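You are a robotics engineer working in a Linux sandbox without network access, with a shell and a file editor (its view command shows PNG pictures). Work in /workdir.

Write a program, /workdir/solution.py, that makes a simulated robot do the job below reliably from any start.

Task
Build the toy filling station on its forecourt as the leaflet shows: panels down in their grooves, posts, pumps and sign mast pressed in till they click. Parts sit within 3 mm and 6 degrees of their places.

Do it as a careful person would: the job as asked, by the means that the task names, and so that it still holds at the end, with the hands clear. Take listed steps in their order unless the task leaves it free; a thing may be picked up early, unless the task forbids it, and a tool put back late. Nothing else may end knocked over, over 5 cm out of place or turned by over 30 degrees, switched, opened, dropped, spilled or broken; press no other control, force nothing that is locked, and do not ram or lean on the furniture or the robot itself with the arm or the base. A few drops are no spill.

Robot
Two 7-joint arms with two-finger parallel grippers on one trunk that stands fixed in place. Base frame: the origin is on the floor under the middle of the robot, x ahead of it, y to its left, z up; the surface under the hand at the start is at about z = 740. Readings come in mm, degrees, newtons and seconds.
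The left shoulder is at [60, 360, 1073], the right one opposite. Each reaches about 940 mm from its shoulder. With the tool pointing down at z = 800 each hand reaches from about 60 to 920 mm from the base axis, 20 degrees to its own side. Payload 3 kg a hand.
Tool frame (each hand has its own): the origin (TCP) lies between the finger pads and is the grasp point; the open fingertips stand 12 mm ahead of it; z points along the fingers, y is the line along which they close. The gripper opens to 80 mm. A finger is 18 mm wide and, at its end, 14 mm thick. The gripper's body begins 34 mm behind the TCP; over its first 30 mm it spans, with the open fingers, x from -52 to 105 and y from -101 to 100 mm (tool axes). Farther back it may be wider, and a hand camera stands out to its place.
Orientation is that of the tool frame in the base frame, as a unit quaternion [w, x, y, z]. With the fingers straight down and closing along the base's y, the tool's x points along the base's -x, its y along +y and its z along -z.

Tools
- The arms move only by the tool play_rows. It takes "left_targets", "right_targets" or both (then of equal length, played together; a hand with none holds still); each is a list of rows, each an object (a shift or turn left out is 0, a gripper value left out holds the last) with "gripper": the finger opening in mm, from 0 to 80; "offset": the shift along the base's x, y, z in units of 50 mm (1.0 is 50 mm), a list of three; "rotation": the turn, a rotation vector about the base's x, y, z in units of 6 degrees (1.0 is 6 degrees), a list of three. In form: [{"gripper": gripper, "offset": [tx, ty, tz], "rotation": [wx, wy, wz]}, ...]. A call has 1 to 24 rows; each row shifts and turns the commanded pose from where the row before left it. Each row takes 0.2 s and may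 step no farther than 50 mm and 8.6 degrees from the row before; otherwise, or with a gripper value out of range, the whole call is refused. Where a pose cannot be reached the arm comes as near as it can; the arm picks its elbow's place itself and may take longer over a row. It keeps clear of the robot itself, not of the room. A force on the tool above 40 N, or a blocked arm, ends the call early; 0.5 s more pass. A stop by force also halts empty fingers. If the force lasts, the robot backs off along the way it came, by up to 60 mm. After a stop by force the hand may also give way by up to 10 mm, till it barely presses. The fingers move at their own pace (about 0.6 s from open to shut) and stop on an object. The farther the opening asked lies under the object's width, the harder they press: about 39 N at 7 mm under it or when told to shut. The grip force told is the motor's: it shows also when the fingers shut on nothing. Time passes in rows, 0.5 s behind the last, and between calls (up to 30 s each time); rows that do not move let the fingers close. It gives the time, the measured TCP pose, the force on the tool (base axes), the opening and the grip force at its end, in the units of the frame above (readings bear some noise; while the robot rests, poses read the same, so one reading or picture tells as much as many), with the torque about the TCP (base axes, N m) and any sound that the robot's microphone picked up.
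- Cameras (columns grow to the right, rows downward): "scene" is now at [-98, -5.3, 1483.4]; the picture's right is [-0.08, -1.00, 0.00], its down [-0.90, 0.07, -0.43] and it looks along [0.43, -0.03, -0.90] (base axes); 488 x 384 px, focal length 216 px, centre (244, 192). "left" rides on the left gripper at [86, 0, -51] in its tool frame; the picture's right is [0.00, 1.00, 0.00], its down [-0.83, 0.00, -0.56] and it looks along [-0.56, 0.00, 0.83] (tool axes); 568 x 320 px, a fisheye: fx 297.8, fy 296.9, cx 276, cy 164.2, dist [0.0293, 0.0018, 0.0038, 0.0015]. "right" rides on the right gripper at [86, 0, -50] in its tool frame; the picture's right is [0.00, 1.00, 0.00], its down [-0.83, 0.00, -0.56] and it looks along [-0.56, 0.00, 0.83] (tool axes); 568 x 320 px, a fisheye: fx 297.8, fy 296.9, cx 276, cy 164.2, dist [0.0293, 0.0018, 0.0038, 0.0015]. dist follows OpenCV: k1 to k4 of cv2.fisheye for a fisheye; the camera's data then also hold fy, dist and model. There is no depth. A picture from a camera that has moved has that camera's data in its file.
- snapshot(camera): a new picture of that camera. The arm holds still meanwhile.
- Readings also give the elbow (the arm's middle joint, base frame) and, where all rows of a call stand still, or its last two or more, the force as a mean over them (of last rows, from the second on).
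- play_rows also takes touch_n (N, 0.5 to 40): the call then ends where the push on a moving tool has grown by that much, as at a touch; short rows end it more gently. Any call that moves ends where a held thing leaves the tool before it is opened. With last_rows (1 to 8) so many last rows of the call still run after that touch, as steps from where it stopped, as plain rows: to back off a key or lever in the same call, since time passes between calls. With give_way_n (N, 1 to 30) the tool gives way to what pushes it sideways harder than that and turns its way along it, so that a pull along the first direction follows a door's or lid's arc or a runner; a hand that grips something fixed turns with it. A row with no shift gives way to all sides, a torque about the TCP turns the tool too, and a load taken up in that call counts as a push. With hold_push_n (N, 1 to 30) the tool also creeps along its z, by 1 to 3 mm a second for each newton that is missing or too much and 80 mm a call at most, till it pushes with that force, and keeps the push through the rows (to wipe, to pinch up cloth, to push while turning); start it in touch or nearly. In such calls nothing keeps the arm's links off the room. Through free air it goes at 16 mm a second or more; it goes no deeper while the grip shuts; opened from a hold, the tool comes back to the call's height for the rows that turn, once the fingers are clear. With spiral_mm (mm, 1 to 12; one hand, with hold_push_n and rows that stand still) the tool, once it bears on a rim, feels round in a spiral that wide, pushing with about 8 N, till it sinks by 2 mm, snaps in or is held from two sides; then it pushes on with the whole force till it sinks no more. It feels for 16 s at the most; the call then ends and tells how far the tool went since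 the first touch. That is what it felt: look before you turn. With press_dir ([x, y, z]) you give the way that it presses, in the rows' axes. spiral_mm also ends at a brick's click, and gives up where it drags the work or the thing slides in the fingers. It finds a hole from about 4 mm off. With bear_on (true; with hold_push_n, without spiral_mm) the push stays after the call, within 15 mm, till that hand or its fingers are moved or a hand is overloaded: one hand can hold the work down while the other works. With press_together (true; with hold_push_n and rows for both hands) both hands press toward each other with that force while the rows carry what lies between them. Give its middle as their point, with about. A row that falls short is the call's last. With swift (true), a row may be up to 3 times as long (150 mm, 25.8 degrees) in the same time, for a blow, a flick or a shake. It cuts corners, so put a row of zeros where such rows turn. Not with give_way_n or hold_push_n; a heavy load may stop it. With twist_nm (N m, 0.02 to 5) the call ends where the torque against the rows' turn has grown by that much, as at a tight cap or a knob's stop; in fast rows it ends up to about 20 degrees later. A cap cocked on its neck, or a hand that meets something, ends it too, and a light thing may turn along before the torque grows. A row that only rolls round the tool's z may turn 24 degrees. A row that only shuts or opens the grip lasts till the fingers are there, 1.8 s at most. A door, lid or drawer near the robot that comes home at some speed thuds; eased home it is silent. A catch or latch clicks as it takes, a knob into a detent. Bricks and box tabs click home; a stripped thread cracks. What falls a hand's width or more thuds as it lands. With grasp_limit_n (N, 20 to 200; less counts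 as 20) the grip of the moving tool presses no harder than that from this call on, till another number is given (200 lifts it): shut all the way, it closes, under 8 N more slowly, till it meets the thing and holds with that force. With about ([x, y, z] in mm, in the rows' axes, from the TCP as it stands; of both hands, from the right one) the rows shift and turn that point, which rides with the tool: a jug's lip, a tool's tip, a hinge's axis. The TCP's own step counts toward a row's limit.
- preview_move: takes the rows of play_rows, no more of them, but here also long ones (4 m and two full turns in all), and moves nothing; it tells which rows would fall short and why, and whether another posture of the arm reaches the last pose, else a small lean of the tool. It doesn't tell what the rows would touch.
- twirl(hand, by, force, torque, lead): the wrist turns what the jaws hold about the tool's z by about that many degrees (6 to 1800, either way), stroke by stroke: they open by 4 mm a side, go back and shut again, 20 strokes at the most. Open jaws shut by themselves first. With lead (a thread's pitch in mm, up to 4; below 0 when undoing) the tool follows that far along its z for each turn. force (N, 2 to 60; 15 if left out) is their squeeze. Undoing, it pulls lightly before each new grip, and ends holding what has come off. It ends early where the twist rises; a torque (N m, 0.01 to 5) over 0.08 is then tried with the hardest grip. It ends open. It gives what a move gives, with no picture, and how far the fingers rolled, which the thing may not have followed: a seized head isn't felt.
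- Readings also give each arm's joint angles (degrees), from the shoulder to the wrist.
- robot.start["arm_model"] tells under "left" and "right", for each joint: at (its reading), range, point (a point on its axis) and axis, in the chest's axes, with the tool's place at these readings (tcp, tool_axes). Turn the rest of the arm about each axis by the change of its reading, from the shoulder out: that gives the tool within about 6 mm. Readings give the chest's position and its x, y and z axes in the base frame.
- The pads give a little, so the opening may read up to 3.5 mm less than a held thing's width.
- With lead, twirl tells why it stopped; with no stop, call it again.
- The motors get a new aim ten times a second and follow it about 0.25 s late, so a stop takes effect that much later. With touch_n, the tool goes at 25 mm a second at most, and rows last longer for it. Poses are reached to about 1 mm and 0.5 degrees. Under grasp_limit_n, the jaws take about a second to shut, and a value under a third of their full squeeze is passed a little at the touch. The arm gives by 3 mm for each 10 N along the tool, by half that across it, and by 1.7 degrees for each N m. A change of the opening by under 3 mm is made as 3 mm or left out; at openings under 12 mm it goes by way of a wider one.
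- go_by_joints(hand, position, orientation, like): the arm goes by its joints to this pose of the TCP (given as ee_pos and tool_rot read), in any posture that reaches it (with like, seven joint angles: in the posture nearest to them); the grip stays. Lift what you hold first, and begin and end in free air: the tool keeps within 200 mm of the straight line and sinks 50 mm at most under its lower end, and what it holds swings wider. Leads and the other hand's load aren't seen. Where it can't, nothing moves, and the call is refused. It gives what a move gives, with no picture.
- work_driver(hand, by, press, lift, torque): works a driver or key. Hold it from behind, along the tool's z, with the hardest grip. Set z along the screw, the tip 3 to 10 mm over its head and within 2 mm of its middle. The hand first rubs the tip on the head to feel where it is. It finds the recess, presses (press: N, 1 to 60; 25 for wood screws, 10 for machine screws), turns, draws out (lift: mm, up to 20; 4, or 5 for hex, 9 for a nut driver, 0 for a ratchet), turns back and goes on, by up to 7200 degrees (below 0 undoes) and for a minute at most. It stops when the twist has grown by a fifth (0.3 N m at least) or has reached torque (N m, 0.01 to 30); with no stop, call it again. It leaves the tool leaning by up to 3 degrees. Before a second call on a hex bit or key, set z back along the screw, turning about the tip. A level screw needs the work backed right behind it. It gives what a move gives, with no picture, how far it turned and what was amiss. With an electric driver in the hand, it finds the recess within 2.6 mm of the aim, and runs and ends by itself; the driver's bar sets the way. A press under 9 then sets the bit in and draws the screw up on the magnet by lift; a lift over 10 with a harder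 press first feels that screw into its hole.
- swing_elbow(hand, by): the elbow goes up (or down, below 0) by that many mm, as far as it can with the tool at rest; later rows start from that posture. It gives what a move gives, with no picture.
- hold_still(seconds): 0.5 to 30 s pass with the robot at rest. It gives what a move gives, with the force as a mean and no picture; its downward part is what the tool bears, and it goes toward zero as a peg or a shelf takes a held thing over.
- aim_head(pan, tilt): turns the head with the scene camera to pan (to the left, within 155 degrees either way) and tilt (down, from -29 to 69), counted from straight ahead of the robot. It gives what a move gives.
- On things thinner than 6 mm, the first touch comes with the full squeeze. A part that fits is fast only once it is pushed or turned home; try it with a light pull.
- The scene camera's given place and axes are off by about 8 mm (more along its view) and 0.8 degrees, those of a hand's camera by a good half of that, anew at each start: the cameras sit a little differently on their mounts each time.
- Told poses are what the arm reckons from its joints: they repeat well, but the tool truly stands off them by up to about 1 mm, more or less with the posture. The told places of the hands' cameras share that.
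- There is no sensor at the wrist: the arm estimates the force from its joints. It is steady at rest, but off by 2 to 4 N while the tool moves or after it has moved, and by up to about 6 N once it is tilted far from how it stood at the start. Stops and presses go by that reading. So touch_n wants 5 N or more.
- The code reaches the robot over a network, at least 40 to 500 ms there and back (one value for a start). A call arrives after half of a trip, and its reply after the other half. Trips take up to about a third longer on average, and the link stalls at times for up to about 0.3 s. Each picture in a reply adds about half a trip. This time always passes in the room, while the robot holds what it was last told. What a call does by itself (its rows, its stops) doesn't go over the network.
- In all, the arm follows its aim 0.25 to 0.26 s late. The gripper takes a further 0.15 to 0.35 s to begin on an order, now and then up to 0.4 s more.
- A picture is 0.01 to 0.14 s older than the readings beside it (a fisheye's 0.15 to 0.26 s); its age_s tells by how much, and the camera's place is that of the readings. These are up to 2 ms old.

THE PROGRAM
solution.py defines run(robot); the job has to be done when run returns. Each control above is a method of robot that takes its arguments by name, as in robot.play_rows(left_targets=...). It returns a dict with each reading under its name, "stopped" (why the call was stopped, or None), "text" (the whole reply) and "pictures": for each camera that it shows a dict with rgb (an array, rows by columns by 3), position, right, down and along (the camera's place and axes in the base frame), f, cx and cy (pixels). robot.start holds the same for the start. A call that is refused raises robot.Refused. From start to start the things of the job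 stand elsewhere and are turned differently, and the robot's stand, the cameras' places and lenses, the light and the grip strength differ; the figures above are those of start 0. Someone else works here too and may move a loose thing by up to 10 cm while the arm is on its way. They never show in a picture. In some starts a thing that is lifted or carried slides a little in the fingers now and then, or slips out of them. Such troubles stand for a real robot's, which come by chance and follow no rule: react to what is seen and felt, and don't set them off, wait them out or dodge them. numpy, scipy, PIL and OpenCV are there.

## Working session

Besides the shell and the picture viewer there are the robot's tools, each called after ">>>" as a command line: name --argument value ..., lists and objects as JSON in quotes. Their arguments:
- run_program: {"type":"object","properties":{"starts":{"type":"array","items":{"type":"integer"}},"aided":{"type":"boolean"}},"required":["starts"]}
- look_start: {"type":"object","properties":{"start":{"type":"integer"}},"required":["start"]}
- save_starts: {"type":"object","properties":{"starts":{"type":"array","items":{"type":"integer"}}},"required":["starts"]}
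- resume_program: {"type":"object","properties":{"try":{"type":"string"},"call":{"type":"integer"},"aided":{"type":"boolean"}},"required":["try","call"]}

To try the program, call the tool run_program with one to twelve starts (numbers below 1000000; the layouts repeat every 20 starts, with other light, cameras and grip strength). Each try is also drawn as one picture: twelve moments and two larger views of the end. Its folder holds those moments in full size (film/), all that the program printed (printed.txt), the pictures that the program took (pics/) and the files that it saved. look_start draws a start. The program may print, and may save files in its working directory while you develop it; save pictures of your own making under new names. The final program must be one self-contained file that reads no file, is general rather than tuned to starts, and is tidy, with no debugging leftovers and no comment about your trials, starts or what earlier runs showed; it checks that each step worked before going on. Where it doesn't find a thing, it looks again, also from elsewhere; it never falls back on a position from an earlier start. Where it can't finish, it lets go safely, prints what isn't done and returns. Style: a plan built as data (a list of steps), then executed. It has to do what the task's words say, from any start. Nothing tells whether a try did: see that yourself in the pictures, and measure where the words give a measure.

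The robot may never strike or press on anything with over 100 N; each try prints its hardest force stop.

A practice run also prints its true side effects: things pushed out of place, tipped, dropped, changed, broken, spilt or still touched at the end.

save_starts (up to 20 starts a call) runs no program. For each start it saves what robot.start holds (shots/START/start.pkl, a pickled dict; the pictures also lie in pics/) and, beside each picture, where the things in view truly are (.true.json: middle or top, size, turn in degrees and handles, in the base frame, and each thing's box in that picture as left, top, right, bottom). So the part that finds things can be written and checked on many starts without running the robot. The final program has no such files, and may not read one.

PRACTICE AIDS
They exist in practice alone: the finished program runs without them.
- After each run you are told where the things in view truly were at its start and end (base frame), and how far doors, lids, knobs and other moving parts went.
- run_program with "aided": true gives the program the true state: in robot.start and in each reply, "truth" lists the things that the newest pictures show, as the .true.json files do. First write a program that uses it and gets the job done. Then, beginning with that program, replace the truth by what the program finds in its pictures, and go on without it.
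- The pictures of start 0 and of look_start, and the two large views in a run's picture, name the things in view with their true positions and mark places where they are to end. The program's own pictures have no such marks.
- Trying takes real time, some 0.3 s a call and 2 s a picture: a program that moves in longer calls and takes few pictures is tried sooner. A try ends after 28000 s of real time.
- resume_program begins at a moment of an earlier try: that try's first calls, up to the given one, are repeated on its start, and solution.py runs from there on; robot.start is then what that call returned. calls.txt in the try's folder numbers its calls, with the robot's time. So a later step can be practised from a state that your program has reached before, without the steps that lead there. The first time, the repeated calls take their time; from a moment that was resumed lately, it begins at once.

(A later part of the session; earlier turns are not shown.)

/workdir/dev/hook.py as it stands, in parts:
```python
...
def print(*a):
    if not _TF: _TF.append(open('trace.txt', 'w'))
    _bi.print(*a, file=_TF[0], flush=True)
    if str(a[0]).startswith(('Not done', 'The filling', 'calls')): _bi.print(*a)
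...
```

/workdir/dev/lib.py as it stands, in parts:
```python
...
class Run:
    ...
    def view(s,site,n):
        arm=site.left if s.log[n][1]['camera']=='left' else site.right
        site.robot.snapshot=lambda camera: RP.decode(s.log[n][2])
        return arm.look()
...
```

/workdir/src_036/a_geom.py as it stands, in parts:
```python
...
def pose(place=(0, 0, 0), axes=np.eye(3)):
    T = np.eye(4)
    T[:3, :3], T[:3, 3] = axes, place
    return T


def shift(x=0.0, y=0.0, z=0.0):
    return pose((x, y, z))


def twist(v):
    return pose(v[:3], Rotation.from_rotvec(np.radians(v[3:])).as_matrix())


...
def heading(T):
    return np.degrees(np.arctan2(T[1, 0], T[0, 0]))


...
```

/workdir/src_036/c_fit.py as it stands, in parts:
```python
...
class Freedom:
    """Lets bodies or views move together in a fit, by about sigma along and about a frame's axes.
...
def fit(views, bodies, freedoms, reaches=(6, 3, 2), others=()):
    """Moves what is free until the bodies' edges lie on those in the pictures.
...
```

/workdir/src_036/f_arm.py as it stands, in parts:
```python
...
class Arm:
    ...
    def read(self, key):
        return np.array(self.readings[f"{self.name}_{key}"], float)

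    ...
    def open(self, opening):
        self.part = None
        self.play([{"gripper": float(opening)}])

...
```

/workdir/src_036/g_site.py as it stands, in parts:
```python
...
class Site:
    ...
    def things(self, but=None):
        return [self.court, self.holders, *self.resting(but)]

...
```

```bash
cd /workdir && cat dev/lib.py dev/hook.py dev/trace1.py dev/build.sh; cat dev/re406.py; cat src/a_geom.py | head -80
```

```text
import glob,pickle,os
for _f in sorted(glob.glob('/workdir/src/*.py')): exec(compile(open(_f).read(),_f,'exec'))
def load(run):
    L=pickle.load(open(glob.glob(f'/workdir/runs/{run:03d}_*/log.pkl')[0],'rb'))
    return [(t,c,o['pictures'][c],o) for t,c,o,*_ in L]
def save(n,im): cv2.imwrite(n,np.clip(im,0,255).astype(np.uint8)[...,::-1])
def overlay(view,bodies,others=(),sc=3,crop=True,reach=2,size=None,pad=12):
    im=cv2.resize(view.rgb,None,fx=sc,fy=sc,interpolation=cv2.INTER_CUBIC).clip(0,255).astype(np.uint8)
    allp=[]
    for b in bodies:
        e=find_edges(view,b,[*bodies,*others],reach)
        if not e: continue
        p=view.project(apply(b.pose,e['point'])); allp.append(p)
        for q,f,o in zip(p,e['found'],e['offset']):
            col=(255,0,255) if f and abs(o)<1 else (0,255,255)
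            cv2.circle(im,tuple(np.round(((q+.5)*sc-.5)*16).astype(int)),16,col,-1,cv2.LINE_AA,4)
    if crop and allp:
        p=np.vstack(allp); a=np.maximum(p.min(0)-pad,0)*sc; b=(p.max(0)+pad)*sc
        im=im[int(a[1]):int(b[1]),int(a[0]):int(b[0])]
    return np.ascontiguousarray(im[::-1,::-1])
def tile(ims,cols,name='/tmp/m.png'):
    rows=[ims[i:i+cols] for i in range(0,len(ims),cols)]
    W=max(sum(i.shape[1]+4 for i in r) for r in rows); H=sum(max(i.shape[0] for i in r)+4 for r in rows)
    M=np.zeros((H,W,3),np.uint8); y=0
    for r in rows:
        x=0
        for i in r: M[y:y+i.shape[0],x:x+i.shape[1]]=i; x+=i.shape[1]+4
        y+=max(i.shape[0] for i in r)+4
    save(name,M); print(M.shape)
def p6(T): return np.round(np.r_[T[:3,3],rotvec(T)],2)
def line_report(views,body,others=(),reach=2):
    acc={}
    for v in views:
        e=find_edges(v,body,[body,*others],reach)
        if not e: continue
        P=apply(body.pose,e['point']); pix=v.project(P)
        sl=np.stack([((v.project(apply(body.pose,e['point']+0.1*d))-pix)*e['across']).sum(1)/.1 for d in np.eye(3)],1)
        for l,f,o,s,c in zip(e['line'],e['found'],e['offset'],sl,e['colour']):
            if f: acc.setdefault(l,[]).append((o,*s,c!='crease'))
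    return {l:np.array(a) for l,a in acc.items()}
np.set_printoptions(suppress=True,linewidth=160)
NOM=pose((86,0,-50.5),np.array([[0,-.828,-.5607],[1,0,0],[0,-.5607,.828]]))
def mkview(p,mount=np.eye(4),gap=80):
    v=View(p,mount); v.screens=[Body(fingers_shape(gap),v.told@inv(NOM))]; return v
M0={'right':twist(np.array([-1.59,-1.11,-1.53,0.71,0.62,0.06])),'left':twist(np.array([-1.13,-1.96,6.18,-0.07,-0.11,0.15]))}
def report(views,body,others=(),reach=2):
    rep=line_report(views,body,others,reach); seen=set(body.shape.line)
    for l in sorted(rep):
        a=rep[l]; ln=body.shape.lines[l]
        if len(a)<4: continue
        if ln[4]<0:
            A=np.c_[a[:,1:4]@ln[2],a[:,1:4]@ln[3]]
        else: A=np.c_[a[:,1:4]@ln[2],a[:,1:4]@ln[3]]
        x=np.linalg.solve(A.T@A+0.03*len(a)*np.eye(2),A.T@a[:,0])
        print(' ',ln[5][:4],np.round((ln[0]+ln[1])/2,1),np.round(ln[2],1),'%.2f'%x[0],np.round(ln[3],1),'%.2f'%x[1],'px %.2f sd %.2f n %d'%(a[:,0].mean(),(a[:,0]-A@x).std(),len(a)))
def dimfit(build,par,groups,oth=(),iters=5,sig=1.5):
    """groups: list of (body, views)"""
    names=list(par); x=np.array([par[n] for n in names],float); x0=x.copy()
    for it in range(iters):
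        reach=4 if it<2 else 2
        rows=[];res=[];wts=[]
        for gi,(b,vs,arg) in enumerate(groups):
            b.shape=build(arg,**dict(zip(names,x)))
            fit(vs,[b],[Freedom([b],[2,2,2,2,2,2])],(reach,),oth)
            pert=[Body(build(arg,**dict(zip(names,x+0.002*d))),b.pose) for d in np.eye(len(x))]
            for v in vs:
                e=find_edges(v,b,[b,*oth],reach)
                if not e: continue
                P=apply(b.pose,e['point']); pix=v.project(P); J=np.zeros((len(P),len(x)+6*len(groups)))
                for k,pb in enumerate(pert):
                    q=visible_edges(v,pb,[pb,*oth])['point']
                    dd=norm(q[None]-e['point'][:,None],axis=2); q=q[dd.argmin(1)]
                    J[:,k]=np.where(dd.min(1)<0.01,((v.project(apply(b.pose,q))-pix)*e['across']).sum(1)/0.002,0)
                sl=np.stack([((v.project(P+0.1*d)-pix)*e['across']).sum(1)/.1 for d in np.eye(3)],1)
                J[:,len(x)+6*gi:len(x)+6*gi+6]=Freedom([b],[1]*6).effect(b,P,sl)
                rows.append(J);res.append(e['offset']);wts.append(e['weight']/(1+(e['offset']/(reach*.5))**2)/.3**2)
        J=np.vstack(rows);r=np.concatenate(res);w=np.concatenate(wts)
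        H=J.T@(J*w[:,None])+np.eye(J.shape[1])/sig**2; g=J.T@(r*w); g[:len(x)]-=(x-x0)/sig**2
        d=np.linalg.solve(H,g); x+=d[:len(x)]
    print({n:(round(float(a),2),round(float(s),2)) for n,a,s in zip(names,x,np.sqrt(np.diag(inv(H))))},'rms',np.sqrt((w*r*r).sum()/w.sum()).round(2),[np.round(b.middle,2) for b,_,_ in groups],[np.round(b.pose[:3,3],2) for b,_,_ in groups])
def lying(c,yaw,zc,side=False):  # yaw: direction of part's top
    return shift(*c)@turn('z',yaw-90)@turn('x',-90)@(turn('z',90) if side else np.eye(4))@shift(z=-zc)
def wire(view,body,im,sc,col=(255,0,255)):
    for c,pl in zip(body.shape.pieces,body.shape.planes):
        on=np.abs(c@pl[:,:3].T+pl[:,3])<0.01
        for i,j in itertools.combinations(range(len(pl)),2):
            e=c[on[:,i]&on[:,j]]
            if len(e)==2:
                p=view.project(apply(body.pose,np.linspace(e[0],e[1],8)))
                if np.abs(p).max()<3000: cv2.polylines(im,[np.round(((p+.5)*sc-.5)*16).astype(np.int32)],False,col,1,cv2.LINE_AA,4)
def big(view,sc): return cv2.resize(view.rgb,None,fx=sc,fy=sc,interpolation=cv2.INTER_CUBIC).clip(0,255).astype(np.uint8)

import sys; sys.path.insert(0,'/workdir/dev'); import replay as RP
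class Fake:
    def __init__(s,st): s.start=st
_h=open('/workdir/dev/hook.py').read(); exec(_h[_h.index('def _restore'):_h.index('class _Log')])
class Run:
    def __init__(s,run):
        s.d,s.log=RP.calls(run); s.snaps=[i for i,c in enumerate(s.log) if c[0]=='snapshot']
    def site(s,n,after=True):
        m=n
        while after and m+1<len(s.log) and s.log[m][0]=='snapshot': m+=1
        site=Site(Fake(RP.decode(s.log[0][2])),leaflet()); _restore(site,s.log[m][3])
        k=max(i for i in range(n+1) if 'left_ee_pos' in s.log[i][2]); site.left.readings.update(s.log[k][2])
        if s.log[n][0]!='snapshot': return site
        arm=site.left if s.log[n][1]['camera']=='left' else site.right
        view=s.view(site,n); view.screens+=site.other(arm).bodies(site.other(arm).tool)[:2]
        return site,arm,view
    def view(s,site,n):
        arm=site.left if s.log[n][1]['camera']=='left' else site.right
        site.robot.snapshot=lambda camera: RP.decode(s.log[n][2])
        return arm.look()
    def show(s,n,which=None,sc=2,pad=25,after=True):
        site,arm,view=s.site(n,after); al=site.things()+[a.part for a in site.arms if a.part]
        B=[site.parts[i] for i in which] if which is not None else [b for b in al if b is not site.holders]
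        im=overlay(view,B,[b for b in al if b not in B],sc=sc,pad=pad,crop=which is not None); cv2.putText(im,str(n),(2,14),0,.5,(255,255,0),1); return im
def tr(o,name): return [(t['centre'],t['yaw'],t['tilt']) for t in (o.get('truth') or []) if name in t['name']]
def dump(R,a,b,hand,name):
    for i in range(a,b):
        n,kw,o,st=R.log[i]; rows=kw.get(hand+'_targets') or []
        if n=='play_rows' and not rows: print(i,'other hand'); continue
        print(i,n[:4],len(rows),np.round(sum((np.array(r.get('offset',[0,0,0])) for r in rows),np.zeros(3))*50,1),{k:v for k,v in kw.items() if 'targets' not in k} or '',o.get(hand+'_ee_pos',''),'F',o.get(hand+'_ft_force',''),o.get(hand+'_finger_gap',''),o.get('heard') or '','STOP' if o.get('stopped') else '',tr(o,name))


# ======== development hooks
import pickle as _pk, time as _time
np.set_printoptions(suppress=True, precision=2, linewidth=170)
SITES = []; RESUME = None
import builtins as _bi
_TF = []
def print(*a):
    if not _TF: _TF.append(open('trace.txt', 'w'))
    _bi.print(*a, file=_TF[0], flush=True)
    if str(a[0]).startswith(('Not done', 'The filling', 'calls')): _bi.print(*a)
def _state():
    if not SITES: return None
    s = SITES[-1]
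    return dict(court=s.court.pose, ground=s.ground.pose, parts=[(p.pose, p.placed, p.last) for p in s.parts],
        arms={a.name: dict(mount=a.mount, camera=a.camera, forecourt=a.forecourt, part=a.part and s.parts.index(a.part),
                           grip=a.grip and (a.grip.pose, a.grip.width)) for a in s.arms})
def _restore(site, st):
    if st['ground'] is not None: site.court.pose = st['ground']; site.settle_board()
    site.court.pose = st['court']; site.ground.pose = site.holders.pose = site.backdrop.pose = st['ground']
    if st['ground'] is not None: site.ceiling = st['ground'][2, 3] + 115
    for p, t in zip(site.parts, st['parts']): p.pose, p.placed, p.last = t[0], t[1], (t[2] if np.ndim(t[2]) == 2 else None)
    for a in site.arms:
        A = st['arms'][a.name]; a.mount, a.forecourt = A['mount'], A['forecourt']
        a.part = None if A['part'] is None else site.parts[A['part']]; a.grip = A['grip'] and Grip(*A['grip'])
class _Log:
    def __init__(s, robot):
        s._r = robot; s.start = robot.start; s.Refused = robot.Refused; s.n = 0
        s.f = open('log.pkl', 'wb')
        if RESUME:
            s.start = RESUME['start']
        s._put('start', {}, s.start, None)
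    def _put(s, name, kw, o, st):
        o = dict(o)
        if o.get('pictures'):
            o['pictures'] = {c: {**p, 'rgb': cv2.imencode('.png', p['rgb'])[1]} for c, p in o['pictures'].items()}
        _pk.dump((name, kw, o, st), s.f); s.f.flush()
    def __getattr__(s, name):
        def call(**kw):
            st = _state(); s.n += 1
            try: o = getattr(s._r, name)(**kw)
            except s.Refused as e:
                s._put(name, kw, {'refused': str(e)}, st); print(f'   [{s.n}] {name} REFUSED {e}'); raise
            s._put(name, kw, o, st)
            if o.get('truth'): s.truth = o['truth']
            if o.get('stopped') or o.get('heard'): print(f'   [{s.n}] {name} stopped={o.get("stopped")} heard={o.get("heard")}')
            if name == 'play_rows':
                for l in o['text'].split('\n'):
                    if 'out of reach' in l: print(f'   [{s.n}]', l[l.index('(row'):][:110])
            return o
        return call
def p6(T): return np.round(np.r_[T[:3, 3], rotvec(T)], 2)
_init, _survey = Site.__init__, Site.survey
def _init2(s, *a): _init(s, *a); SITES.append(s)
def _survey2(s):
    if not RESUME: return _survey(s)
    s.left.readings.update({k: v for k, v in LOG._r.start.items() if k != 'pictures'}); _restore(s, RESUME['state']); s.readings['clicks'] = sum(p.placed and p.clicks for p in s.parts)
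Site.__init__, Site.survey = _init2, _survey2
_run = run
def run(robot):
    global LOG
    LOG = _Log(robot)
    t = _time.process_time(); w = _time.time()
    try: _run(LOG)
    except Exception:
        import traceback; print(traceback.format_exc()); raise
    finally: print('calls', LOG.n, 'cpu', round(_time.process_time() - t), 'wall', round(_time.time() - w))
def _trace(cls, name, show):
    f = getattr(cls, name)
    def g(*a, **k):
        r = f(*a, **k)
        text = show(r, *a, **k)
        if text: print(f'   [{LOG.n}] {name}', text)
        return r
    setattr(cls, name, g)
KEY = dict(zip([p.name for p in leaflet()], ['post']*4+['wall','window','door','roof','mast','red toy','green toy','ramp']))
def _err(p):
    c = [t for t in getattr(LOG, 'truth', []) if KEY[p.name] in t['name']]
    if p.pose is None: return ''
    if not c: return f'{np.round(p.middle)}'
    t = min(c, key=lambda t: norm(p.middle - t['centre']))
    return f'{np.round(p.middle)} err {norm(p.middle - t["centre"]):.0f} tilt {np.degrees(np.arccos(np.clip(p.pose[2,2],-1,1))):.0f}/{t["tilt"]}'
_trace(Site, 'refit_lying', lambda r, s, p, v, st: f'{p.name} {r:.2f} v={len(v)} n={len(st)} {_err(p)} d={norm(p.middle-v[0].pose[:3,3]):.0f}' if r<0.6 or len(st)>1 else '')
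_nt = Site.note_place
def _note(s, p):
    print(f'   [{LOG.n}] sits', p6(inv(s.court.pose @ p.place) @ p.pose)); _nt(s, p)
Site.note_place = _note
_lose = Part.lose
def _lose2(p): print(f'   [{LOG.n}] LOST {p.name} placed={p.placed}'); _lose(p)
Part.lose = _lose2
_ds = do_step
def do_step(site, part):
    if not part.placed: print('==', part.name, site.readings['t'])
    return _ds(site, part)
_push, _put = Arm.push, put
PUT = []
def put(site, part, hold):
    PUT.append((site, inv(site.court.pose) @ hold.at))
    try: return _put(site, part, hold)
    finally: PUT.pop()
def _push2(arm, *a, **k):
    r = _push(arm, *a, **k)
    if PUT and arm.part and 'touch_n' in k:
        site, place = PUT[-1]; off = inv(site.court.pose @ place) @ arm.part.pose
        print(f'   [{LOG.n}] push h={off[2,3]:.1f} nose', apply(off, (0, 0, arm.part.nose))[:2], rotvec(off), 'F', arm.read('ft_force'), r and 'STOP' or '')
    return r
Arm.push = _push2
_trace(Site, 'refit_forecourt', lambda r, s, a, v: f'{a.name} {r:.2f} {p6(inv(a.forecourt)@s.court.pose)}' if r < 0.7 or apart(a.forecourt, s.court.pose)[0] > 1.5 else '')
_trace(Site, 'calibrate', lambda r, s, a: f'{a.name} {p6(a.mount)} {p6(a.forecourt)}')
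_trace(Arm, 'go_by_joints', lambda r, a, t, q: f'{a.name} {r} {np.round(t[:3,3])} elbow {a.read("elbow")}')
_rh = Site.refit_held
def _refit_held(s, arm, views, **k):
    g = arm.grip.pose
    try: return _rh(s, arm, views, **k)
    finally:
        sh = [fit([v], [arm.part], [Freedom([arm.part], np.zeros(6))], (2,), s.things())[0] for v in views]
        print(f'   [{LOG.n}] held', ' '.join(f'{a:.2f}/{b}' for a, b in sh), f'moved {p6(inv(arm.grip.pose) @ g)} gap {arm.gap}')
Site.refit_held = _refit_held
def _hs(h): return f'{h.arm.name[0]} w{h.grip.width} at{np.round(h.grip.pose[:3,3])} lean{lean(h.tool):.0f} yaw{heading(h.tool@DOWN):.0f} c{h.cost:.1f}+{h.crowding:.1f}'
_rt = route
def route(site, part):
    t = _time.process_time(); r = _rt(site, part)
    if not r: print(f'   [{LOG.n}] NO ROUTE')
    elif not site.holder(part) or r[2] is not None or r[1].cost > 2: print(f'   [{LOG.n}] route {_time.process_time()-t:.1f}s', _hs(r[0]) if not site.holder(part) else '', '->', _hs(r[1]), '' if r[2] is None else f'meet {np.round(apply(r[2], part.shape.middle))}')
    return r
_vt = vantage
def vantage(site, arm, travel):
    r = _vt(site, arm, travel); print(f'   [{LOG.n}] vantage yaw{heading(r@DOWN):.0f} lean{lean(r):.0f} d{norm((r@site.other(arm).camera)[:3,3]-arm.part.middle):.0f}'); return r
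_dt = detour
def detour(site, part):
    r = _dt(site, part)
    if r: print(f'   [{LOG.n}] detour', _hs(r[0]), '->', _hs(r[1]), r[1].tool[:3, 3])
    return r
_dg = dragging
def dragging(site, part):
    r = _dg(site, part)
    if r: print(f'   [{LOG.n}] drag', _hs(r[0]), r[1], np.round(part.middle))
    return r
import sys as _sys
_wu = Site.which_way_up
def _wu2(s, part, views, share):
    before = part.pose; r = _wu(s, part, views, share)
    if part.pose is not before: print(f'   [{LOG.n}] TURNED OVER in {_sys._getframe(2).f_code.co_name} {part.name} {share:.2f} -> {r:.2f}')
    return r
Site.which_way_up = _wu2
cd /workdir; cat src/*.py dev/hook.py dev/trace1.py $@ > solution.py; python -c "import solution"
exec(open('/workdir/dev/lib.py').read())
import json,sys,time
D='/workdir/runs/036_start406/pics/'
FS={int(os.path.basename(f).split('_')[0]):f for f in glob.glob(D+'*.png') if not os.path.basename(f).startswith('000')}
def pic(n):
    f=FS[n]; p=json.load(open(f[:-4]+'.json')); p['rgb']=cv2.imread(f)[...,::-1].copy(); return p
def look(site,n,gap=80):
    arm=site.left if 'left' in FS[n] else site.right
    v=View(pic(n),arm.mount); v.tool=v.told@inv(arm.camera); v.screens=[Body(fingers_shape(gap),v.tool)]; return v
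def make():
    site=Site(Fake(pickle.load(open('/workdir/shots/406/start.pkl','rb'))),leaflet()); site.park=lambda a:None
    site.robot.aim_head=lambda **k:None; site.robot.snapshot=lambda camera:{'pictures':{'scene':pic(7)}}
    site.robot.preview_move=lambda **k:{'text':''}
    return site
def feed(site,first):
    it=iter(sorted(n for n in FS if n>=first))
    def peer(arm,spot,*a,**k):
        n=next(it); site.n=n; v=look(site,n); off=norm(v.on_level(v.centre,spot[2])-spot)
        print('  peer',n,arm.name,np.round(spot),'' if off<25 and arm.name in FS[n] else f'MISMATCH {off:.0f}'); return v
    site.peer=peer
_rl=Site.refit_lying
def rl(s,p,v,st):
    r=_rl(s,p,v,st)
    if (r<0.6 or len(st)>1) and r>0.2 or len(v)>1: print('    ',p.name,f'{r:.2f} v={len(v)} n={len(st)}',np.round(p.middle),np.round(p.pose[:3,2],2))
    return r
Site.refit_lying=rl
if __name__=='__main__':
    site=make(); feed(site,11); site.survey(); print(p6(site.court.pose),p6(site.left.mount))
    site.notice(look(site,91,30)); P=site.parts; P[0].pose=site.court.pose@P[0].place; P[0].placed=True
    print([(p.name,p.pose is None) for p in P[:7]])
    feed(site,140); site.search([p for p in P if p is P[1] or p.last is not None]); site.notice(look(site,147,30))
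    print([(p.name,p.pose is None) for p in P[:7]])
    pickle.dump(dict(court=site.court.pose,ground=site.ground.pose,parts=[(p.pose,p.placed,p.last) for p in P],arms={a.name:dict(mount=a.mount,camera=a.camera,forecourt=a.forecourt,part=None,grip=None) for a in site.arms}),open('/tmp/st406.pkl','wb'))
"""Builds the toy filling station as its leaflet shows.

The parts are found by fitting their shapes to the hand cameras' pictures. Grips and
hand-overs are chosen with a model of the arms and hands, and every step is checked.
Lengths are in mm, angles in degrees; a pose is a 4 x 4 matrix.
"""
import contextlib
import functools
import itertools

import cv2
import numpy as np
from scipy.spatial import ConvexHull
from scipy.spatial.transform import Rotation

inv = np.linalg.inv
norm = np.linalg.norm


# ---------------------------------------------------------------- poses

def pose(place=(0, 0, 0), axes=np.eye(3)):
    T = np.eye(4)
    T[:3, :3], T[:3, 3] = axes, place
    return T


def shift(x=0.0, y=0.0, z=0.0):
    return pose((x, y, z))


def twist(v):
    return pose(v[:3], Rotation.from_rotvec(np.radians(v[3:])).as_matrix())


def turn(axis, angle):
    return twist(np.eye(6)[3 + "xyz".index(axis)] * angle)


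def rotvec(axes):
    return np.degrees(Rotation.from_matrix(axes[:3, :3]).as_rotvec())


def apply(T, points):
    return np.asarray(points, float) @ T[:3, :3].T + T[:3, 3]


def unit(v):
    return v / (norm(v, axis=-1, keepdims=True) + 1e-12)


def apart(A, B):
    """Distance and angle between two poses."""
    return norm(A[:3, 3] - B[:3, 3]), norm(rotvec(A @ inv(B)))


def between(A, B, share):
    axes = Rotation.from_rotvec(np.radians(rotvec(B @ inv(A))) * share).as_matrix()
    return pose(A[:3, 3] + share * (B[:3, 3] - A[:3, 3]), axes @ A[:3, :3])


def heading(T):
    return np.degrees(np.arctan2(T[1, 0], T[0, 0]))


def lean(tool):
    """How far the fingers point away from straight down."""
    return np.degrees(np.arccos(np.clip(-tool[2, 2], -1, 1)))


DOWN = turn("y", 180)
```

```bash
cd /workdir && cat dev/x2.py | head -40; ls runs | tail -15; cat > /tmp/c0.py <<'E'
exec(open('/workdir/dev/lib.py').read())
R=Run('038_start406')
print(R.snaps,[R.log[i][1]['camera'] for i in R.snaps])
o=R.log[R.snaps[2]][2]; print([ (t['name'],t['centre'],t['yaw'],t['tilt']) for t in o.get('truth',[]) if 'court' in t['name'] or 'board' in t['name']])
E
python /tmp/c0.py; cat src/e_parts.py; sed -n 1,223p src/b_shapes.py
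```

```text
exec(open('/workdir/dev/lib.py').read())
def sock(w,d,hw,hd,top=-3):
    s=Shape().solid(box(w,d,(-SLAB,top)),'grey'); s.mark(rectangle(0,0,hw,hd),shift(z=top),'dark'); return s.finish()
items=[('mast',245,96,sock(21,21,11,11)),('p1',245,-101,sock(27,19,17,9)),('p2',315,-101,sock(27,19,17,9)),('post1',-185,-95,sock(21,21,11,11)),('post2',-240,-95,sock(21,21,11,11))]
for run in ('018_start115','018_start109','017_start40','017_start43'):
    R=Run(run); acc={k[0]:[] for k in items}
    for n in R.snaps[12:]:
        if R.log[n][1]['camera']=='scene': continue
        site,arm,view=R.site(n)
        for nm,x,y,sh in items:
            at=site.ground.pose@shift(x,y); b=Body(sh,at)
            if norm(b.middle-view.pose[:3,3])<300 and view.shows(b,site.resting()) and len(acc[nm])<5:
                s=best_fit([view],b,[at@shift(i,j) for i in(-4,0,4) for j in(-4,0,4)],(4,4,.1,.1,.1,.5),(6,3,2),site.resting())
                if s>0.5: acc[nm].append(np.r_[apply(inv(site.ground.pose),b.pose[:3,3])[:2],s])
    print(run,{k:(np.round(np.median(v,0),1).tolist(),len(v)) for k,v in acc.items() if v})
036_start409
036_start410
036_start411
038_start200
038_start205
038_start211
038_start219
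038_start301
038_start312
038_start314
038_start317
038_start319
038_start321
038_start361
038_start406
[6, 9, 14, 17, 20, 23, 26, 29, 32, 35, 38, 41, 46, 49, 52, 55, 58, 61, 64, 67, 70, 73] ['scene', 'left', 'left', 'left', 'left', 'left', 'left', 'left', 'left', 'left', 'left', 'left', 'right', 'right', 'right', 'right', 'right', 'right', 'right', 'right', 'right', 'right']
[('toy forecourt', [505.0, -66.0, 755.0], -90.0, 0), ('filling station kit board', [490.0, -80.0, 752.0], -90.0, 0)]
# ---------------------------------------------------------------- the parts and the plan

class Grip:
    """A way to hold a part: the tool's pose in the part's frame."""

    def __init__(self, at, width, cost=0.0):
        self.pose, self.width, self.cost = at, width, cost
        self.opening = min(width + 14, 80)


def all_round(holds):
    """Grips all round each hold: (closing axis, width, middle, how far the tool may stay back, cost)."""
    found = []
    for axis, width, middle, backs, cost in holds:
        for side, angle, back in itertools.product((1, -1), range(0, 360, 10), backs):
            y = side * np.eye(3)["xyz".index(axis)]
            z = apply(turn(axis, angle), np.roll(y, 1))
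            at = pose(middle - back * z, np.column_stack([np.cross(y, z), y, z]))
            found.append(Grip(at, width, cost + (back - backs[0]) / 10))
    return found


class Kind:
    """What parts of one kind have in common.

    lead is how far a part goes down once it has entered its place. grips serve to put it there,
    pinches only to get it out of a tight spot. rests are the attitudes in which it can lie,
    twins the turns that leave it looking the same, and flip the one that puts it upside down.
    """

    def __init__(self, shape, colour, lead, grips, pinches, rests, twins=2, clicks=False):
        self.shape, self.colour, self.lead, self.rests, self.clicks = shape, colour, lead, rests, clicks
        self.grips, self.pinches = all_round(grips), all_round(pinches)
        self.twins = [turn("z", 360 * i / twins) for i in range(twins)]
        self.flip = pose(shape.middle) @ turn("x", 180) @ pose(-shape.middle)
        self.attitudes = [turn("x", tip) @ turn("z", roll) for tip in np.arange(0, 181, 22.5)
                          for roll in np.arange(0, 360 / twins, 30 / max(np.sin(np.radians(tip)), 0.01))]


UPRIGHT, ON_BACK, ON_SIDE, ON_HEAD = np.eye(4), turn("x", -90), turn("y", 90), turn("x", 180)


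def panel(colour, *opening):
    return Kind(panel_shape(colour, *opening), colour, POST_HEIGHT + PIN,
                grips=[("y", 4.0, (0, 0, 60), [0], 0), ("x", 62.8, (0, 0, 18), [11], 1)],
                pinches=[*[("x", 62.8, (0, 0, z), [11], 0) for z in (6, 34, 50, 62)],
                         *[("z", 68.8, (x, 0, 34.4), [11], 0.5) for x in (-22, 22)],
                         *[("y", 4.0, (x, 0, z), [0], 0) for x in (-24, 24) for z in (9, 34, 60)]],
                rests=[ON_BACK])


def pump(colour):
    sides = (("x", 27.9), ("y", 19.8))
    return Kind(pump_shape(colour), colour, PEG,
                grips=[*[(*side, (0, 0, z), [0, 4, 8], 0) for side in sides for z in (10, 44)],
                       ("z", 63.4, (0, 0, 22), [0, 4, 8], 2)],
                pinches=[(*side, (0, 0, z), [8, 12], 0) for side in sides for z in (4, 27, 50)],
                rests=[ON_BACK, ON_SIDE, ON_HEAD], clicks=True)


POST = Kind(post_shape(), "grey", PEG,
            grips=[(axis, 16.0, (0, 0, z), backs, 0) for axis in "xy" for z, backs in ((59, [0]), (14, [6, 9]))],
            pinches=[(axis, 16.0, (0, 0, z), [6, 11], 0) for axis in "xy" for z in (4, 25, 36, 47, 58, 65)],
            rests=[ON_BACK, UPRIGHT], twins=4, clicks=True)
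MAST = Kind(mast_shape(), "yellow", PEG,
            grips=[*[(axis, 13.5, (0, 0, z), [7, 10], 0) for axis in "xy" for z in (6, 17, 28, 39, 50)],
                   ("y", 14.2, (0, 0, 85), [0], 0), ("x", 39.8, (0, 0, 85), [0, 7, 10], 0),
                   ("x", 39.8, (0, 0, 72), [7, 10], 0)],
            pinches=[("y", 14.2, (x, 0, 79), [0, 7], 0) for x in (-12, 12)],
            rests=[ON_BACK, turn("y", 81), ON_HEAD], clicks=True)
ROOF = Kind(roof_shape(), "red", PIN,
            grips=[("y", 15.9, (0, 0, 18), [4, 7], 0)],
            pinches=[("x", 53.8, (0, 0, 18), [4, 10], 0), *[("y", 15.9, (x, 0, 18), [4, 10], 0) for x in (-18, 18)],
                     *[("z", 8.0, (x, y, 4), [0], 1) for x, y in circle(0, 0, 40, 8)]],
            rests=[UPRIGHT, shift(z=POST_HEIGHT + PIN / 2)])
RAMP = Kind(ramp_shape(), "yellow", SLAB,
            grips=[*[("y", 63.6, (x, 0, 10), [4, 7, 15], cost) for x, cost in ((27, 0), (12, 0.5), (43, 0.5))],
                   *[("x", 54.8, (27.7, y, 10), [4, 7, 15], 3) for y in (-25, 25)]],
            pinches=[("y", 3.8, (43, y, 15), [4], 1) for y in (-29.9, 29.9)],
            rests=[UPRIGHT, ON_HEAD, ON_BACK], twins=1)


class Part(Body):
    """One step of the plan: a part, its place on the forecourt and the holder that it comes in.

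    Its pose is None while it isn't known where it is; last is the pose at which it was lost.
    """

    def __init__(self, name, kind, place, holder=None):
        self.__dict__.update(vars(kind))
        super().__init__(kind.shape, None)
        self.name, self.place, self.holder = name, place, holder
        self.placed, self.last = False, None
        self.nose, self.top = kind.shape.corners[:, 2].min(), kind.shape.corners[:, 2].max()

    def lose(self):
        self.last, self.pose, self.placed = self.pose, None, False

    def is_near(self, one, other, distance, angle):
        gaps = [apart(one @ twin @ pose(self.shape.middle), other @ pose(self.shape.middle)) for twin in self.twins]
        return any(d < distance and a < angle for d, a in gaps)


def leaflet():
    """The steps in the leaflet's order."""
    wall, window, door = (shift(*holder, -SLAB) for holder in PANEL_HOLDERS)
    return [
        *[Part(f"post {i + 1}", POST, shift(*hole), shift(*holder, -3))
          for i, (hole, holder) in enumerate(zip(POST_HOLES, POST_HOLDERS))],
        Part("yellow wall", panel("yellow"), shift(-66, 76), wall),
        Part("blue window", panel("blue", 42.5, 22.0, 49.8), shift(-102, 40) @ turn("z", 90), window),
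        Part("red door", panel("red", 26.7, 0.0, 47.0), shift(-66, 4), door),
        Part("roof", ROOF, shift(-66, 40, POST_HEIGHT)),
        Part("sign mast", MAST, shift(*MAST_HOLE)),
        Part("red pump", pump("red"), shift(*RED_HOLE)),
        Part("green pump", pump("green"), shift(*GREEN_HOLE)),
        Part("ramp", RAMP, shift(115.5, TAB_Y, -SLAB)),
    ]


# ---------------------------------------------------------------- shapes of the kit

def box(x, y, z):
    """Corners of a box; a single number stands for a span about zero."""
    spans = [(-s / 2, s / 2) if np.isscalar(s) else s for s in (x, y, z)]
    return np.array(list(itertools.product(*spans)), float)


def prism(outline, low, high):
    return np.array([(x, y, z) for x, y in outline for z in (low, high)], float)


def rectangle(x, y, width, depth):
    return [(x + i * width / 2, y + j * depth / 2) for i, j in ((-1, -1), (1, -1), (1, 1), (-1, 1))]


def circle(x, y, radius, sides=12):
    return [(x + radius * np.cos(a), y + radius * np.sin(a))
            for a in (np.arange(sides) + 0.5) * 2 * np.pi / sides]


def planes_of(corners):
    return np.unique(np.round(ConvexHull(corners).equations, 5) + 0.0, axis=0)


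class Shape:
    """A rigid thing: convex pieces that take up room, and edges that show in a picture."""

    def __init__(self, spacing=2.0):
        self.spacing = spacing
        self.pieces, self.planes, self.lines, self.skin = [], [], [], []

    def solid(self, corners, colour=None, rounded=0.0):
        """Adds a convex piece; without a colour its edges are not looked for."""
        planes = planes_of(corners)
        self.pieces.append(corners)
        self.planes.append(planes)
        on = np.abs(corners @ planes[:, :3].T + planes[:, 3]) < 0.01
        for i, j in itertools.combinations(range(len(planes)), 2):
            ends = corners[on[:, i] & on[:, j]]
            if len(ends) == 2:
                self.skin.append(np.linspace(*ends, 2 + int(norm(ends[1] - ends[0]) / self.spacing / 3)))
                if colour:
                    self.lines.append((*ends, planes[i, :3], planes[j, :3], rounded, colour))
        return self

    def seam(self, start, end, face, colour):
        """Adds a line in the xy plane of the pose face, with the colour to its left."""
        a, b = apply(face, [(*start, 0), (*end, 0)])
        self.lines.append((a, b, face[:3, 2], np.cross(unit(b - a), face[:3, 2]), -1.0, colour))

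    def mark(self, outline, face, colour):
        """Adds a flat patch of colour, with its outline given anticlockwise."""
        for start, end in itertools.pairwise([*outline, outline[0]]):
            self.seam(start, end, face, colour)

    def finish(self):
        self.faces = np.array([np.resize(p, (max(map(len, self.planes)), 4)) for p in self.planes])
        rows = []
        for index, (a, b, first, second, rounded, colour) in enumerate(self.lines):
            length = norm(b - a)
            margin = min(1.0 + max(rounded, 0), length / 2)
            for s in np.linspace(margin, length - margin, max(1, round((length - margin) / self.spacing))):
                rows.append((a + unit(b - a) * s, unit(b - a), first, second, rounded, colour,
                             index + 1 if length > 3 else 0))
        if rows:
            point, _, first, second, rounded, _, _ = columns = [np.array(c) for c in zip(*rows)]
            aside = 0.2 * (first - second) - 0.05 * (first + second)
            joint = (rounded >= 0) & ((self.distance(point + aside) < 0)
                                      | (self.distance(point - 0.1 * (first + second) - aside) < 0))
            (self.point, self.tangent, self.first, self.second,
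             self.rounded, self.colour, self.line) = [c[~joint] for c in columns]
        self.corners, self.skin = np.vstack(self.pieces), np.unique(np.vstack(self.skin), axis=0)
        self.middle = (self.corners.min(0) + self.corners.max(0)) / 2
        self.radius = norm(self.corners - self.middle, axis=1).max()
        return self

    def heights(self, points):
        """How far the points lie outside each face, by piece, face and point."""
        return self.faces[..., :3] @ np.transpose(points) + self.faces[..., 3:]

    def distance(self, points):
        """A lower bound of each point's distance to the shape; negative inside."""
        return self.heights(points).max(1).min(0)

    def hides(self, points, eye):
        """Tells which points have the shape between them and the eye."""
        start, end = self.heights(points), self.heights([eye])
        cross = start / (start - end + 1e-9)
        enter = np.where(start > 0, np.where(end > 0, 2.0, cross), 0.0).max(1)
        leave = np.where((start <= 0) & (end > 0), cross, 1.0).min(1)
        return (enter < leave).any(0)


# The forecourt's frame lies in the middle of its top: x to the ramp's end, y from the road
# to the back. A part's frame lies where it meets what it stands on, with the same axes.
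SLAB, BOARD = 14.0, 8.0
BOARD_SIZE, BOARD_MIDDLE = (860, 340), (20, -15)
WALL, ELBOW_ROOM = box((610, 700), 1000, (-SLAB - BOARD, 700)), 495.0
POST_HEIGHT, PEG, PIN = 69.0, 9.7, 8.0
POST_HOLES = [(-102, 76), (-30, 76), (-102, 4), (-30, 4)]
MAST_HOLE, RED_HOLE, GREEN_HOLE = (86, 72), (30, 22), (86, 22)
TAB_Y = -41.9
POST_HOLDERS = [(-185 - 55 * i, -95) for i in range(4)]
PANEL_HOLDERS = [(-210, 80), (-310, -5), (-210, -5)]
FRONT, BACK = turn("x", 90), turn("z", 180) @ turn("x", 90)


def forecourt_shape():
    shape = Shape(3.0).solid(box(229.8, 179.9, (-SLAB, 0)), "grey")
    shape.solid(prism([(114.9, TAB_Y - 9.6), (126.3, TAB_Y - 15.4), (126.3, TAB_Y + 15.4),
                       (114.9, TAB_Y + 9.6)], -SLAB, 0), "grey")
    shape.lines = [line for line in shape.lines if line[0][2] == line[1][2] == 0]
    for x, y in POST_HOLES + [MAST_HOLE]:
        shape.mark(rectangle(x, y, 10.55, 10.55), pose(), "dark")
    for x, y in (RED_HOLE, GREEN_HOLE):
        shape.mark(rectangle(x, y, 16.6, 8.6), pose(), "dark")
    for i in range(6):
        shape.mark(rectangle(-93.6 + 37.64 * i, -43.65, 23.1, 3.9), shift(z=0.4), "light")
    return shape.finish()


def holders_shape():
    """The sockets, clips and corner brackets on the kit's board."""
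    shape = Shape()
    for x, y in POST_HOLDERS:
        shape.solid(box(21, 21, (-SLAB, -3)) + (x, y, 0))
    for (x, y), (side, cheek) in itertools.product(PANEL_HOLDERS, rectangle(0, 0, 44, 12)):
        shape.solid(box(12, 7, (-SLAB, 2)) + (x + side, y + cheek, 0))
    for x, y, width, depth in ((245, 90, 22, 22), (245, -100, 28, 20), (315, -100, 28, 20)):
        shape.solid(box(width, depth, (-SLAB, -3)) + (x, y, 0))
    for x, y in rectangle(0, 0, 219, 169):
        shape.solid(box(21, 21, (-SLAB, -6)) + (x, y, 0))
    return shape.finish()


def label_shape():
    """The label on the kit's board, a pale strip as wide as a post."""
    return Shape().solid(box(134, 20, (-SLAB - 1, -SLAB)) + (-330, -168, 0)).finish()


def post_shape():
    shape = Shape().solid(box(10, 10, (-PEG, 0)), "grey").solid(box(8, 8, (0, POST_HEIGHT)))
    for x, y in rectangle(0, 0, 10.45, 10.45):
        shape.solid(box(5.6, 5.6, (0, POST_HEIGHT)) + (x, y, 0), "grey")
    return shape.solid(box(6.2, 6.2, (POST_HEIGHT - 2, POST_HEIGHT + PIN)), "grey", 3.0).finish()


def panel_shape(colour, opening=0.0, sill=0.0, lintel=0.0):
    shape = Shape()
    for x, z in (((-31.4, -opening / 2), (0, 68.8)), ((opening / 2, 31.4), (0, 68.8)),
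                 (opening, (0, sill)), (opening, (lintel, 68.8))):
        if x and z[1]:
            shape.solid(box(x, 4, z), colour)
    return shape.finish()


def roof_shape():
    shape = Shape(3.0).solid(box(92, 92, (0, 8)), "red").solid(box(53.8, 15.9, (8, 28)), "grey", 1.0)
    for x, y in rectangle(0, 0, 72, 72):
        shape.mark(circle(x, y, 3.7), shift(z=8), "grey")
    return shape.finish()


def mast_shape():
    shape = Shape().solid(box(10, 10, (-PEG, 0)), "yellow").solid(box(13.5, 13.5, (0, 61.8)), "yellow")
    shape.solid(box(39.8, 14.2, (61.8, 95.7)), "yellow", 2.5)
    for side in (FRONT, BACK):
        shape.mark(rectangle(0, 78.8, 34.25, 28.25), side @ shift(z=7.35), "pale")
    return shape.finish()


def pump_shape(colour):
    shape = Shape().solid(box(15.85, 7.95, (-PEG, 0)), colour).solid(box(27.85, 19.7, (0, 53.65)), colour, 2.4)
    for side in (FRONT, BACK):
        shape.mark(rectangle(0, 37.85, 20.15, 22.15), side @ shift(z=10.25), "pale")
    return shape.finish()


def ramp_shape():
    shape = Shape()
    for side in (-1, 1):
        shape.solid(box((0.3, 55.1), (28.05, 31.8), (0, 20)) * (1, side, 1), "yellow")
        shape.solid(prism([(0.1, 11.25), (12.1, 16.8), (12.1, 28.05), (0.1, 28.05)], 0, SLAB) * (1, side, 1), "grey")
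    for face, length in ((shift(z=SLAB), 12.1), (shift(12.1, 0, SLAB) @ turn("y", 20.8), 39.5), (turn("x", 180), 49)):
        shape.seam((0, 28.05), (length, 28.05), face, "yellow")
        shape.seam((length, -28.05), (0, -28.05), face, "yellow")
    slope = [(x, y, z) for x, z in ((12.1, 0), (49, 0), (12.1, SLAB)) for y in (-28.05, 28.05)]
    return shape.solid(np.array(slope, float), "grey").finish()


@functools.lru_cache(maxsize=None)
def fingers_shape(gap):
    shape = Shape()
    for side in (-1, 1):
        for corners in (box(18, (0, 15), (-10, 12)),
                        np.vstack([box(18, (3, 15), (-11, -10)), box(21, (8, 27), (-35, -22))])):
            shape.solid((corners + (0, gap / 2, 0)) * (1, side, 1))
    return shape.finish()


def hand_shape():
    """The hand with its camera and wrist, in the tool's frame."""
    shape = Shape(4.0)
    shape.solid(np.vstack([box(38, 196, (-35, -34)), box(48, 206, (-100, -48)), box(62, 90, (-100, -60))]))
    shape.solid(box((-52, -25), 40, (-90, -45)))
    shape.solid(np.vstack([box((71, 106), 34, (-78, -45)), box((25, 26), 14, (-106, -90))]))
    shape.solid(prism(circle(0, 0, 90, 8), -140, -105)).solid(prism(circle(0, 0, 55, 8), -260, -100))
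    return shape.finish()


def ground_shape():
    """The table, the kit's board on it and the wall to its right."""
    shape = Shape(100.0).solid(box(2400, 1600, (-SLAB - 60, -SLAB - BOARD))).solid(WALL)
    return shape.solid(box(*BOARD_SIZE, (-SLAB - BOARD, -SLAB)) + (*BOARD_MIDDLE, 0)).finish()


def backdrop_shape():
    """Where the hands do well to keep out: by the wall, and behind the board, where the leaflet stands."""
    behind = np.vstack([box(900, (175, 480), (-SLAB - BOARD, -SLAB)), box(900, (350, 480), (240, 250))])
    return Shape(20.0).solid(behind).solid(WALL - (15, 0, 0)).finish()
```

```bash
cd /workdir && cat > dev/cal.py <<'E'
exec(open('/workdir/dev/lib.py').read())
import time
ST=[406,301,219,205,200,361,317,312,211,314,319,321]
def data(st):
    R=Run(f'038_start{st}'); out={}
    tru=[t for i in R.snaps[1:] for t in R.log[i][2].get('truth',[]) if 'forecourt' in t['name']][0]
    for name,idx in (('left',R.snaps[2:12]),('right',R.snaps[12:22])):
        site,arm,_=R.site(idx[0],after=False)
        start=site.court.pose.copy(); arm.mount=np.eye(4)
        out[name]=(site,arm,start,[(lambda i=i,site=site:R.view(site,i)) for i in idx])
    return out,tru
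def cal(d,order,own=None,seq=True,reaches=(12,7,4,2)):
    site,arm,start,vs=d; site.court.pose=start.copy(); arm.mount=np.eye(4); views=[]
    freedoms=[Freedom([site.court],(8,8,8,.3,.3,2)),Freedom(views,(4,4,5,.6,.6,.6))]
    for k in order:
        views.append(vs[k]())
        if own is not None: freedoms.append(Freedom([views[-1]],own))
        (share,_),=fit(views,[site.court],freedoms,reaches,site.things(site.court))
        arm.mount=twist(freedoms[1].shift)
    return site.court.pose.copy(),freedoms[1].shift.copy(),share,[f.shift for f in freedoms[2:]]
if __name__=='__main__':
    import sys
    V=eval(sys.argv[1])
    res={k:[] for k in V}
    for st in ST:
        D,tru=data(st)
        for k,(order,own) in V.items():
            row=[]
            for name in ('left','right'):
                P,m,s,_=cal(D[name],order,own)
                row.append(np.r_[P[:3,3]-np.array(tru['centre'])-(0,0,7),heading(P)-tru['yaw'],np.degrees(np.arccos(P[2,2])),s])
            res[k].append(row)
    for k in V:
        a=np.array(res[k]); print(k,V[k]); print('  yawL',np.round(a[:,0,3],2)); print('  yawR',np.round(a[:,1,3],2))
        print('  rms xyz yaw tilt share',np.round(np.sqrt((a**2).mean((0,1))),2),'LR diff',np.round(np.sqrt(((a[:,0]-a[:,1])**2).mean(0)),2)[:4])
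E
(timeout 550 python dev/cal.py "dict(std=(range(5),None),all=(range(10),None),ex=([0,5,6,7,8,9],None))" > /tmp/c1.txt 2>&1 &) ; timeout 550 python dev/cal.py "dict(stdo=(range(5),(.5,.5,.5,.15,.15,.15)),allo=(range(10),(.5,.5,.5,.15,.15,.15)))"; sleep 5; cat /tmp/c1.txt
```

```text
stdo (range(0, 5), (0.5, 0.5, 0.5, 0.15, 0.15, 0.15))
  yawL [-0.02  0.01  0.11 -0.1   0.04 -0.24  0.03 -0.21 -0.2  -0.26  0.04  0.38]
  yawR [ 0.27 -0.07 -0.37 -0.1   0.13  0.13 -0.06 -0.04 -0.07 -0.03  0.03  0.05]
  rms xyz yaw tilt share [0.47 6.12 0.98 0.17 0.13 0.96] LR diff [0.76 1.03 1.02 0.24]
allo (range(0, 10), (0.5, 0.5, 0.5, 0.15, 0.15, 0.15))
  yawL [-0.06  0.04  0.09 -0.    0.01  0.01  0.06 -0.1  -0.   -0.03  0.04 -0.  ]
  yawR [ 0.2   0.02 -0.12  0.03  0.02 -0.02 -0.04 -0.01 -0.07  0.    0.03  0.07]
  rms xyz yaw tilt share [0.45 6.06 0.69 0.06 0.1  0.96] LR diff [0.72 0.98 0.79 0.11]
std (range(0, 5), None)
  yawL [ 0.33  0.35 -0.19 -0.65 -0.22 -0.02  0.43 -0.58  0.07 -0.57  0.61 -0.37]
  yawR [ 1.75  0.22 -0.87 -0.29  0.19  0.29 -0.11  0.2  -0.09 -0.23  0.57  0.44]
  rms xyz yaw tilt share [0.5  6.07 0.77 0.53 0.16 0.94] LR diff [0.85 0.96 0.55 0.62]
all (range(0, 10), None)
  yawL [-0.1  -0.04  0.04 -0.   -0.1   0.    0.07 -0.04  0.04  0.02  0.06 -0.07]
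  yawR [ 0.17 -0.02 -0.03 -0.03  0.01 -0.02 -0.02  0.07 -0.05  0.05  0.07 -0.  ]
  rms xyz yaw tilt share [0.48 6.07 0.68 0.06 0.14 0.93] LR diff [0.81 0.95 0.51 0.1 ]
ex ([0, 5, 6, 7, 8, 9], None)
  yawL [-0.16 -0.03  0.08  0.03 -0.06 -0.    0.05 -0.01  0.06  0.07  0.03 -0.03]
  yawR [ 0.08 -0.02  0.03 -0.01  0.02 -0.03  0.    0.07 -0.05  0.03  0.06 -0.01]
  rms xyz yaw tilt share [1.09 7.05 0.89 0.06 0.32 0.94] LR diff [1.56 4.56 0.62 0.09]
```

```bash
cd /workdir && (timeout 550 python dev/cal.py "dict(a=([0,1,2,3,4,5,6],None),b=([0,1,2,3,4,5,9],None),c=([0,1,2,3,4,7,6],None),g=([0,7,9,1,2,3,4],None))" > /tmp/c1.txt 2>&1 &) ; timeout 550 python dev/cal.py "dict(d=([0,5,6,1,2,3,4],None),e=([0,5,6,1,2,3,4],(.5,.5,.5,.15,.15,.15)),f=([0,5,6,1,2,4],None),h=([0,5,6,7,9,1,2,3,4],None))"; sleep 5; cat /tmp/c1.txt
```

```text
d ([0, 5, 6, 1, 2, 3, 4], None)
  yawL [-0.04  0.01  0.03 -0.04 -0.08  0.01  0.12 -0.05 -0.   -0.06  0.05 -0.11]
  yawR [ 0.19 -0.   -0.06 -0.01  0.02 -0.04 -0.04  0.04 -0.05 -0.01  0.07 -0.02]
  rms xyz yaw tilt share [0.48 6.07 0.73 0.06 0.15 0.94] LR diff [0.82 0.95 0.62 0.1 ]
e ([0, 5, 6, 1, 2, 3, 4], (0.5, 0.5, 0.5, 0.15, 0.15, 0.15))
  yawL [-0.04  0.13  0.1  -0.02  0.07  0.01  0.06 -0.11 -0.03 -0.1   0.03  0.03]
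  yawR [ 0.18  0.01 -0.19 -0.05  0.08 -0.06 -0.02 -0.08 -0.1  -0.05  0.03  0.06]
  rms xyz yaw tilt share [0.46 6.09 0.84 0.08 0.12 0.96] LR diff [0.75 1.01 0.86 0.12]
f ([0, 5, 6, 1, 2, 4], None)
  yawL [-0.05 -0.02  0.03 -0.04 -0.08  0.02  0.11 -0.04  0.   -0.05  0.05 -0.12]
  yawR [ 0.15 -0.02 -0.06 -0.01  0.02 -0.07 -0.04  0.02 -0.06 -0.02  0.07 -0.04]
  rms xyz yaw tilt share [0.48 6.06 0.75 0.06 0.15 0.94] LR diff [0.82 0.93 0.66 0.09]
h ([0, 5, 6, 7, 9, 1, 2, 3, 4], None)
  yawL [-0.1  -0.04  0.04 -0.02 -0.11 -0.01  0.08 -0.04  0.03 -0.    0.06 -0.08]
  yawR [ 0.16 -0.01 -0.03 -0.02  0.01 -0.02 -0.04  0.06 -0.05  0.04  0.08  0.  ]
  rms xyz yaw tilt share [0.49 6.07 0.69 0.06 0.13 0.93] LR diff [0.83 0.97 0.5  0.1 ]
a ([0, 1, 2, 3, 4, 5, 6], None)
  yawL [-0.04  0.01  0.04 -0.05 -0.08  0.01  0.11 -0.05  0.01 -0.06  0.05 -0.11]
  yawR [ 0.19 -0.01 -0.07 -0.01  0.02 -0.05 -0.04  0.03 -0.05 -0.01  0.07 -0.02]
  rms xyz yaw tilt share [0.49 6.07 0.73 0.07 0.15 0.94] LR diff [0.82 0.95 0.65 0.1 ]
b ([0, 1, 2, 3, 4, 5, 9], None)
  yawL [-0.08 -0.01  0.09 -0.02 -0.09  0.01  0.12 -0.09  0.02 -0.03  0.06 -0.12]
  yawR [ 0.18 -0.01 -0.1  -0.08  0.04 -0.1  -0.01  0.08 -0.07 -0.05  0.09 -0.04]
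  rms xyz yaw tilt share [0.49 6.07 0.76 0.08 0.14 0.94] LR diff [0.83 0.97 0.55 0.13]
c ([0, 1, 2, 3, 4, 7, 6], None)
  yawL [-0.11 -0.06 -0.03 -0.02 -0.12 -0.01  0.04 -0.02  0.05  0.04  0.09 -0.03]
  yawR [ 0.19  0.    0.03  0.03 -0.01 -0.   -0.08  0.05 -0.02  0.13  0.06  0.05]
  rms xyz yaw tilt share [0.5  6.07 0.77 0.07 0.14 0.94] LR diff [0.84 0.95 0.56 0.11]
g ([0, 7, 9, 1, 2, 3, 4], None)
  yawL [-0.21 -0.06  0.04  0.02 -0.08 -0.02  0.03 -0.05  0.06  0.11  0.04 -0.05]
  yawR [ 0.04 -0.    0.02 -0.03  0.   -0.06 -0.06  0.11 -0.04  0.09  0.07  0.04]
  rms xyz yaw tilt share [0.5  6.07 0.78 0.07 0.14 0.94] LR diff [0.85 0.98 0.47 0.1 ]
```

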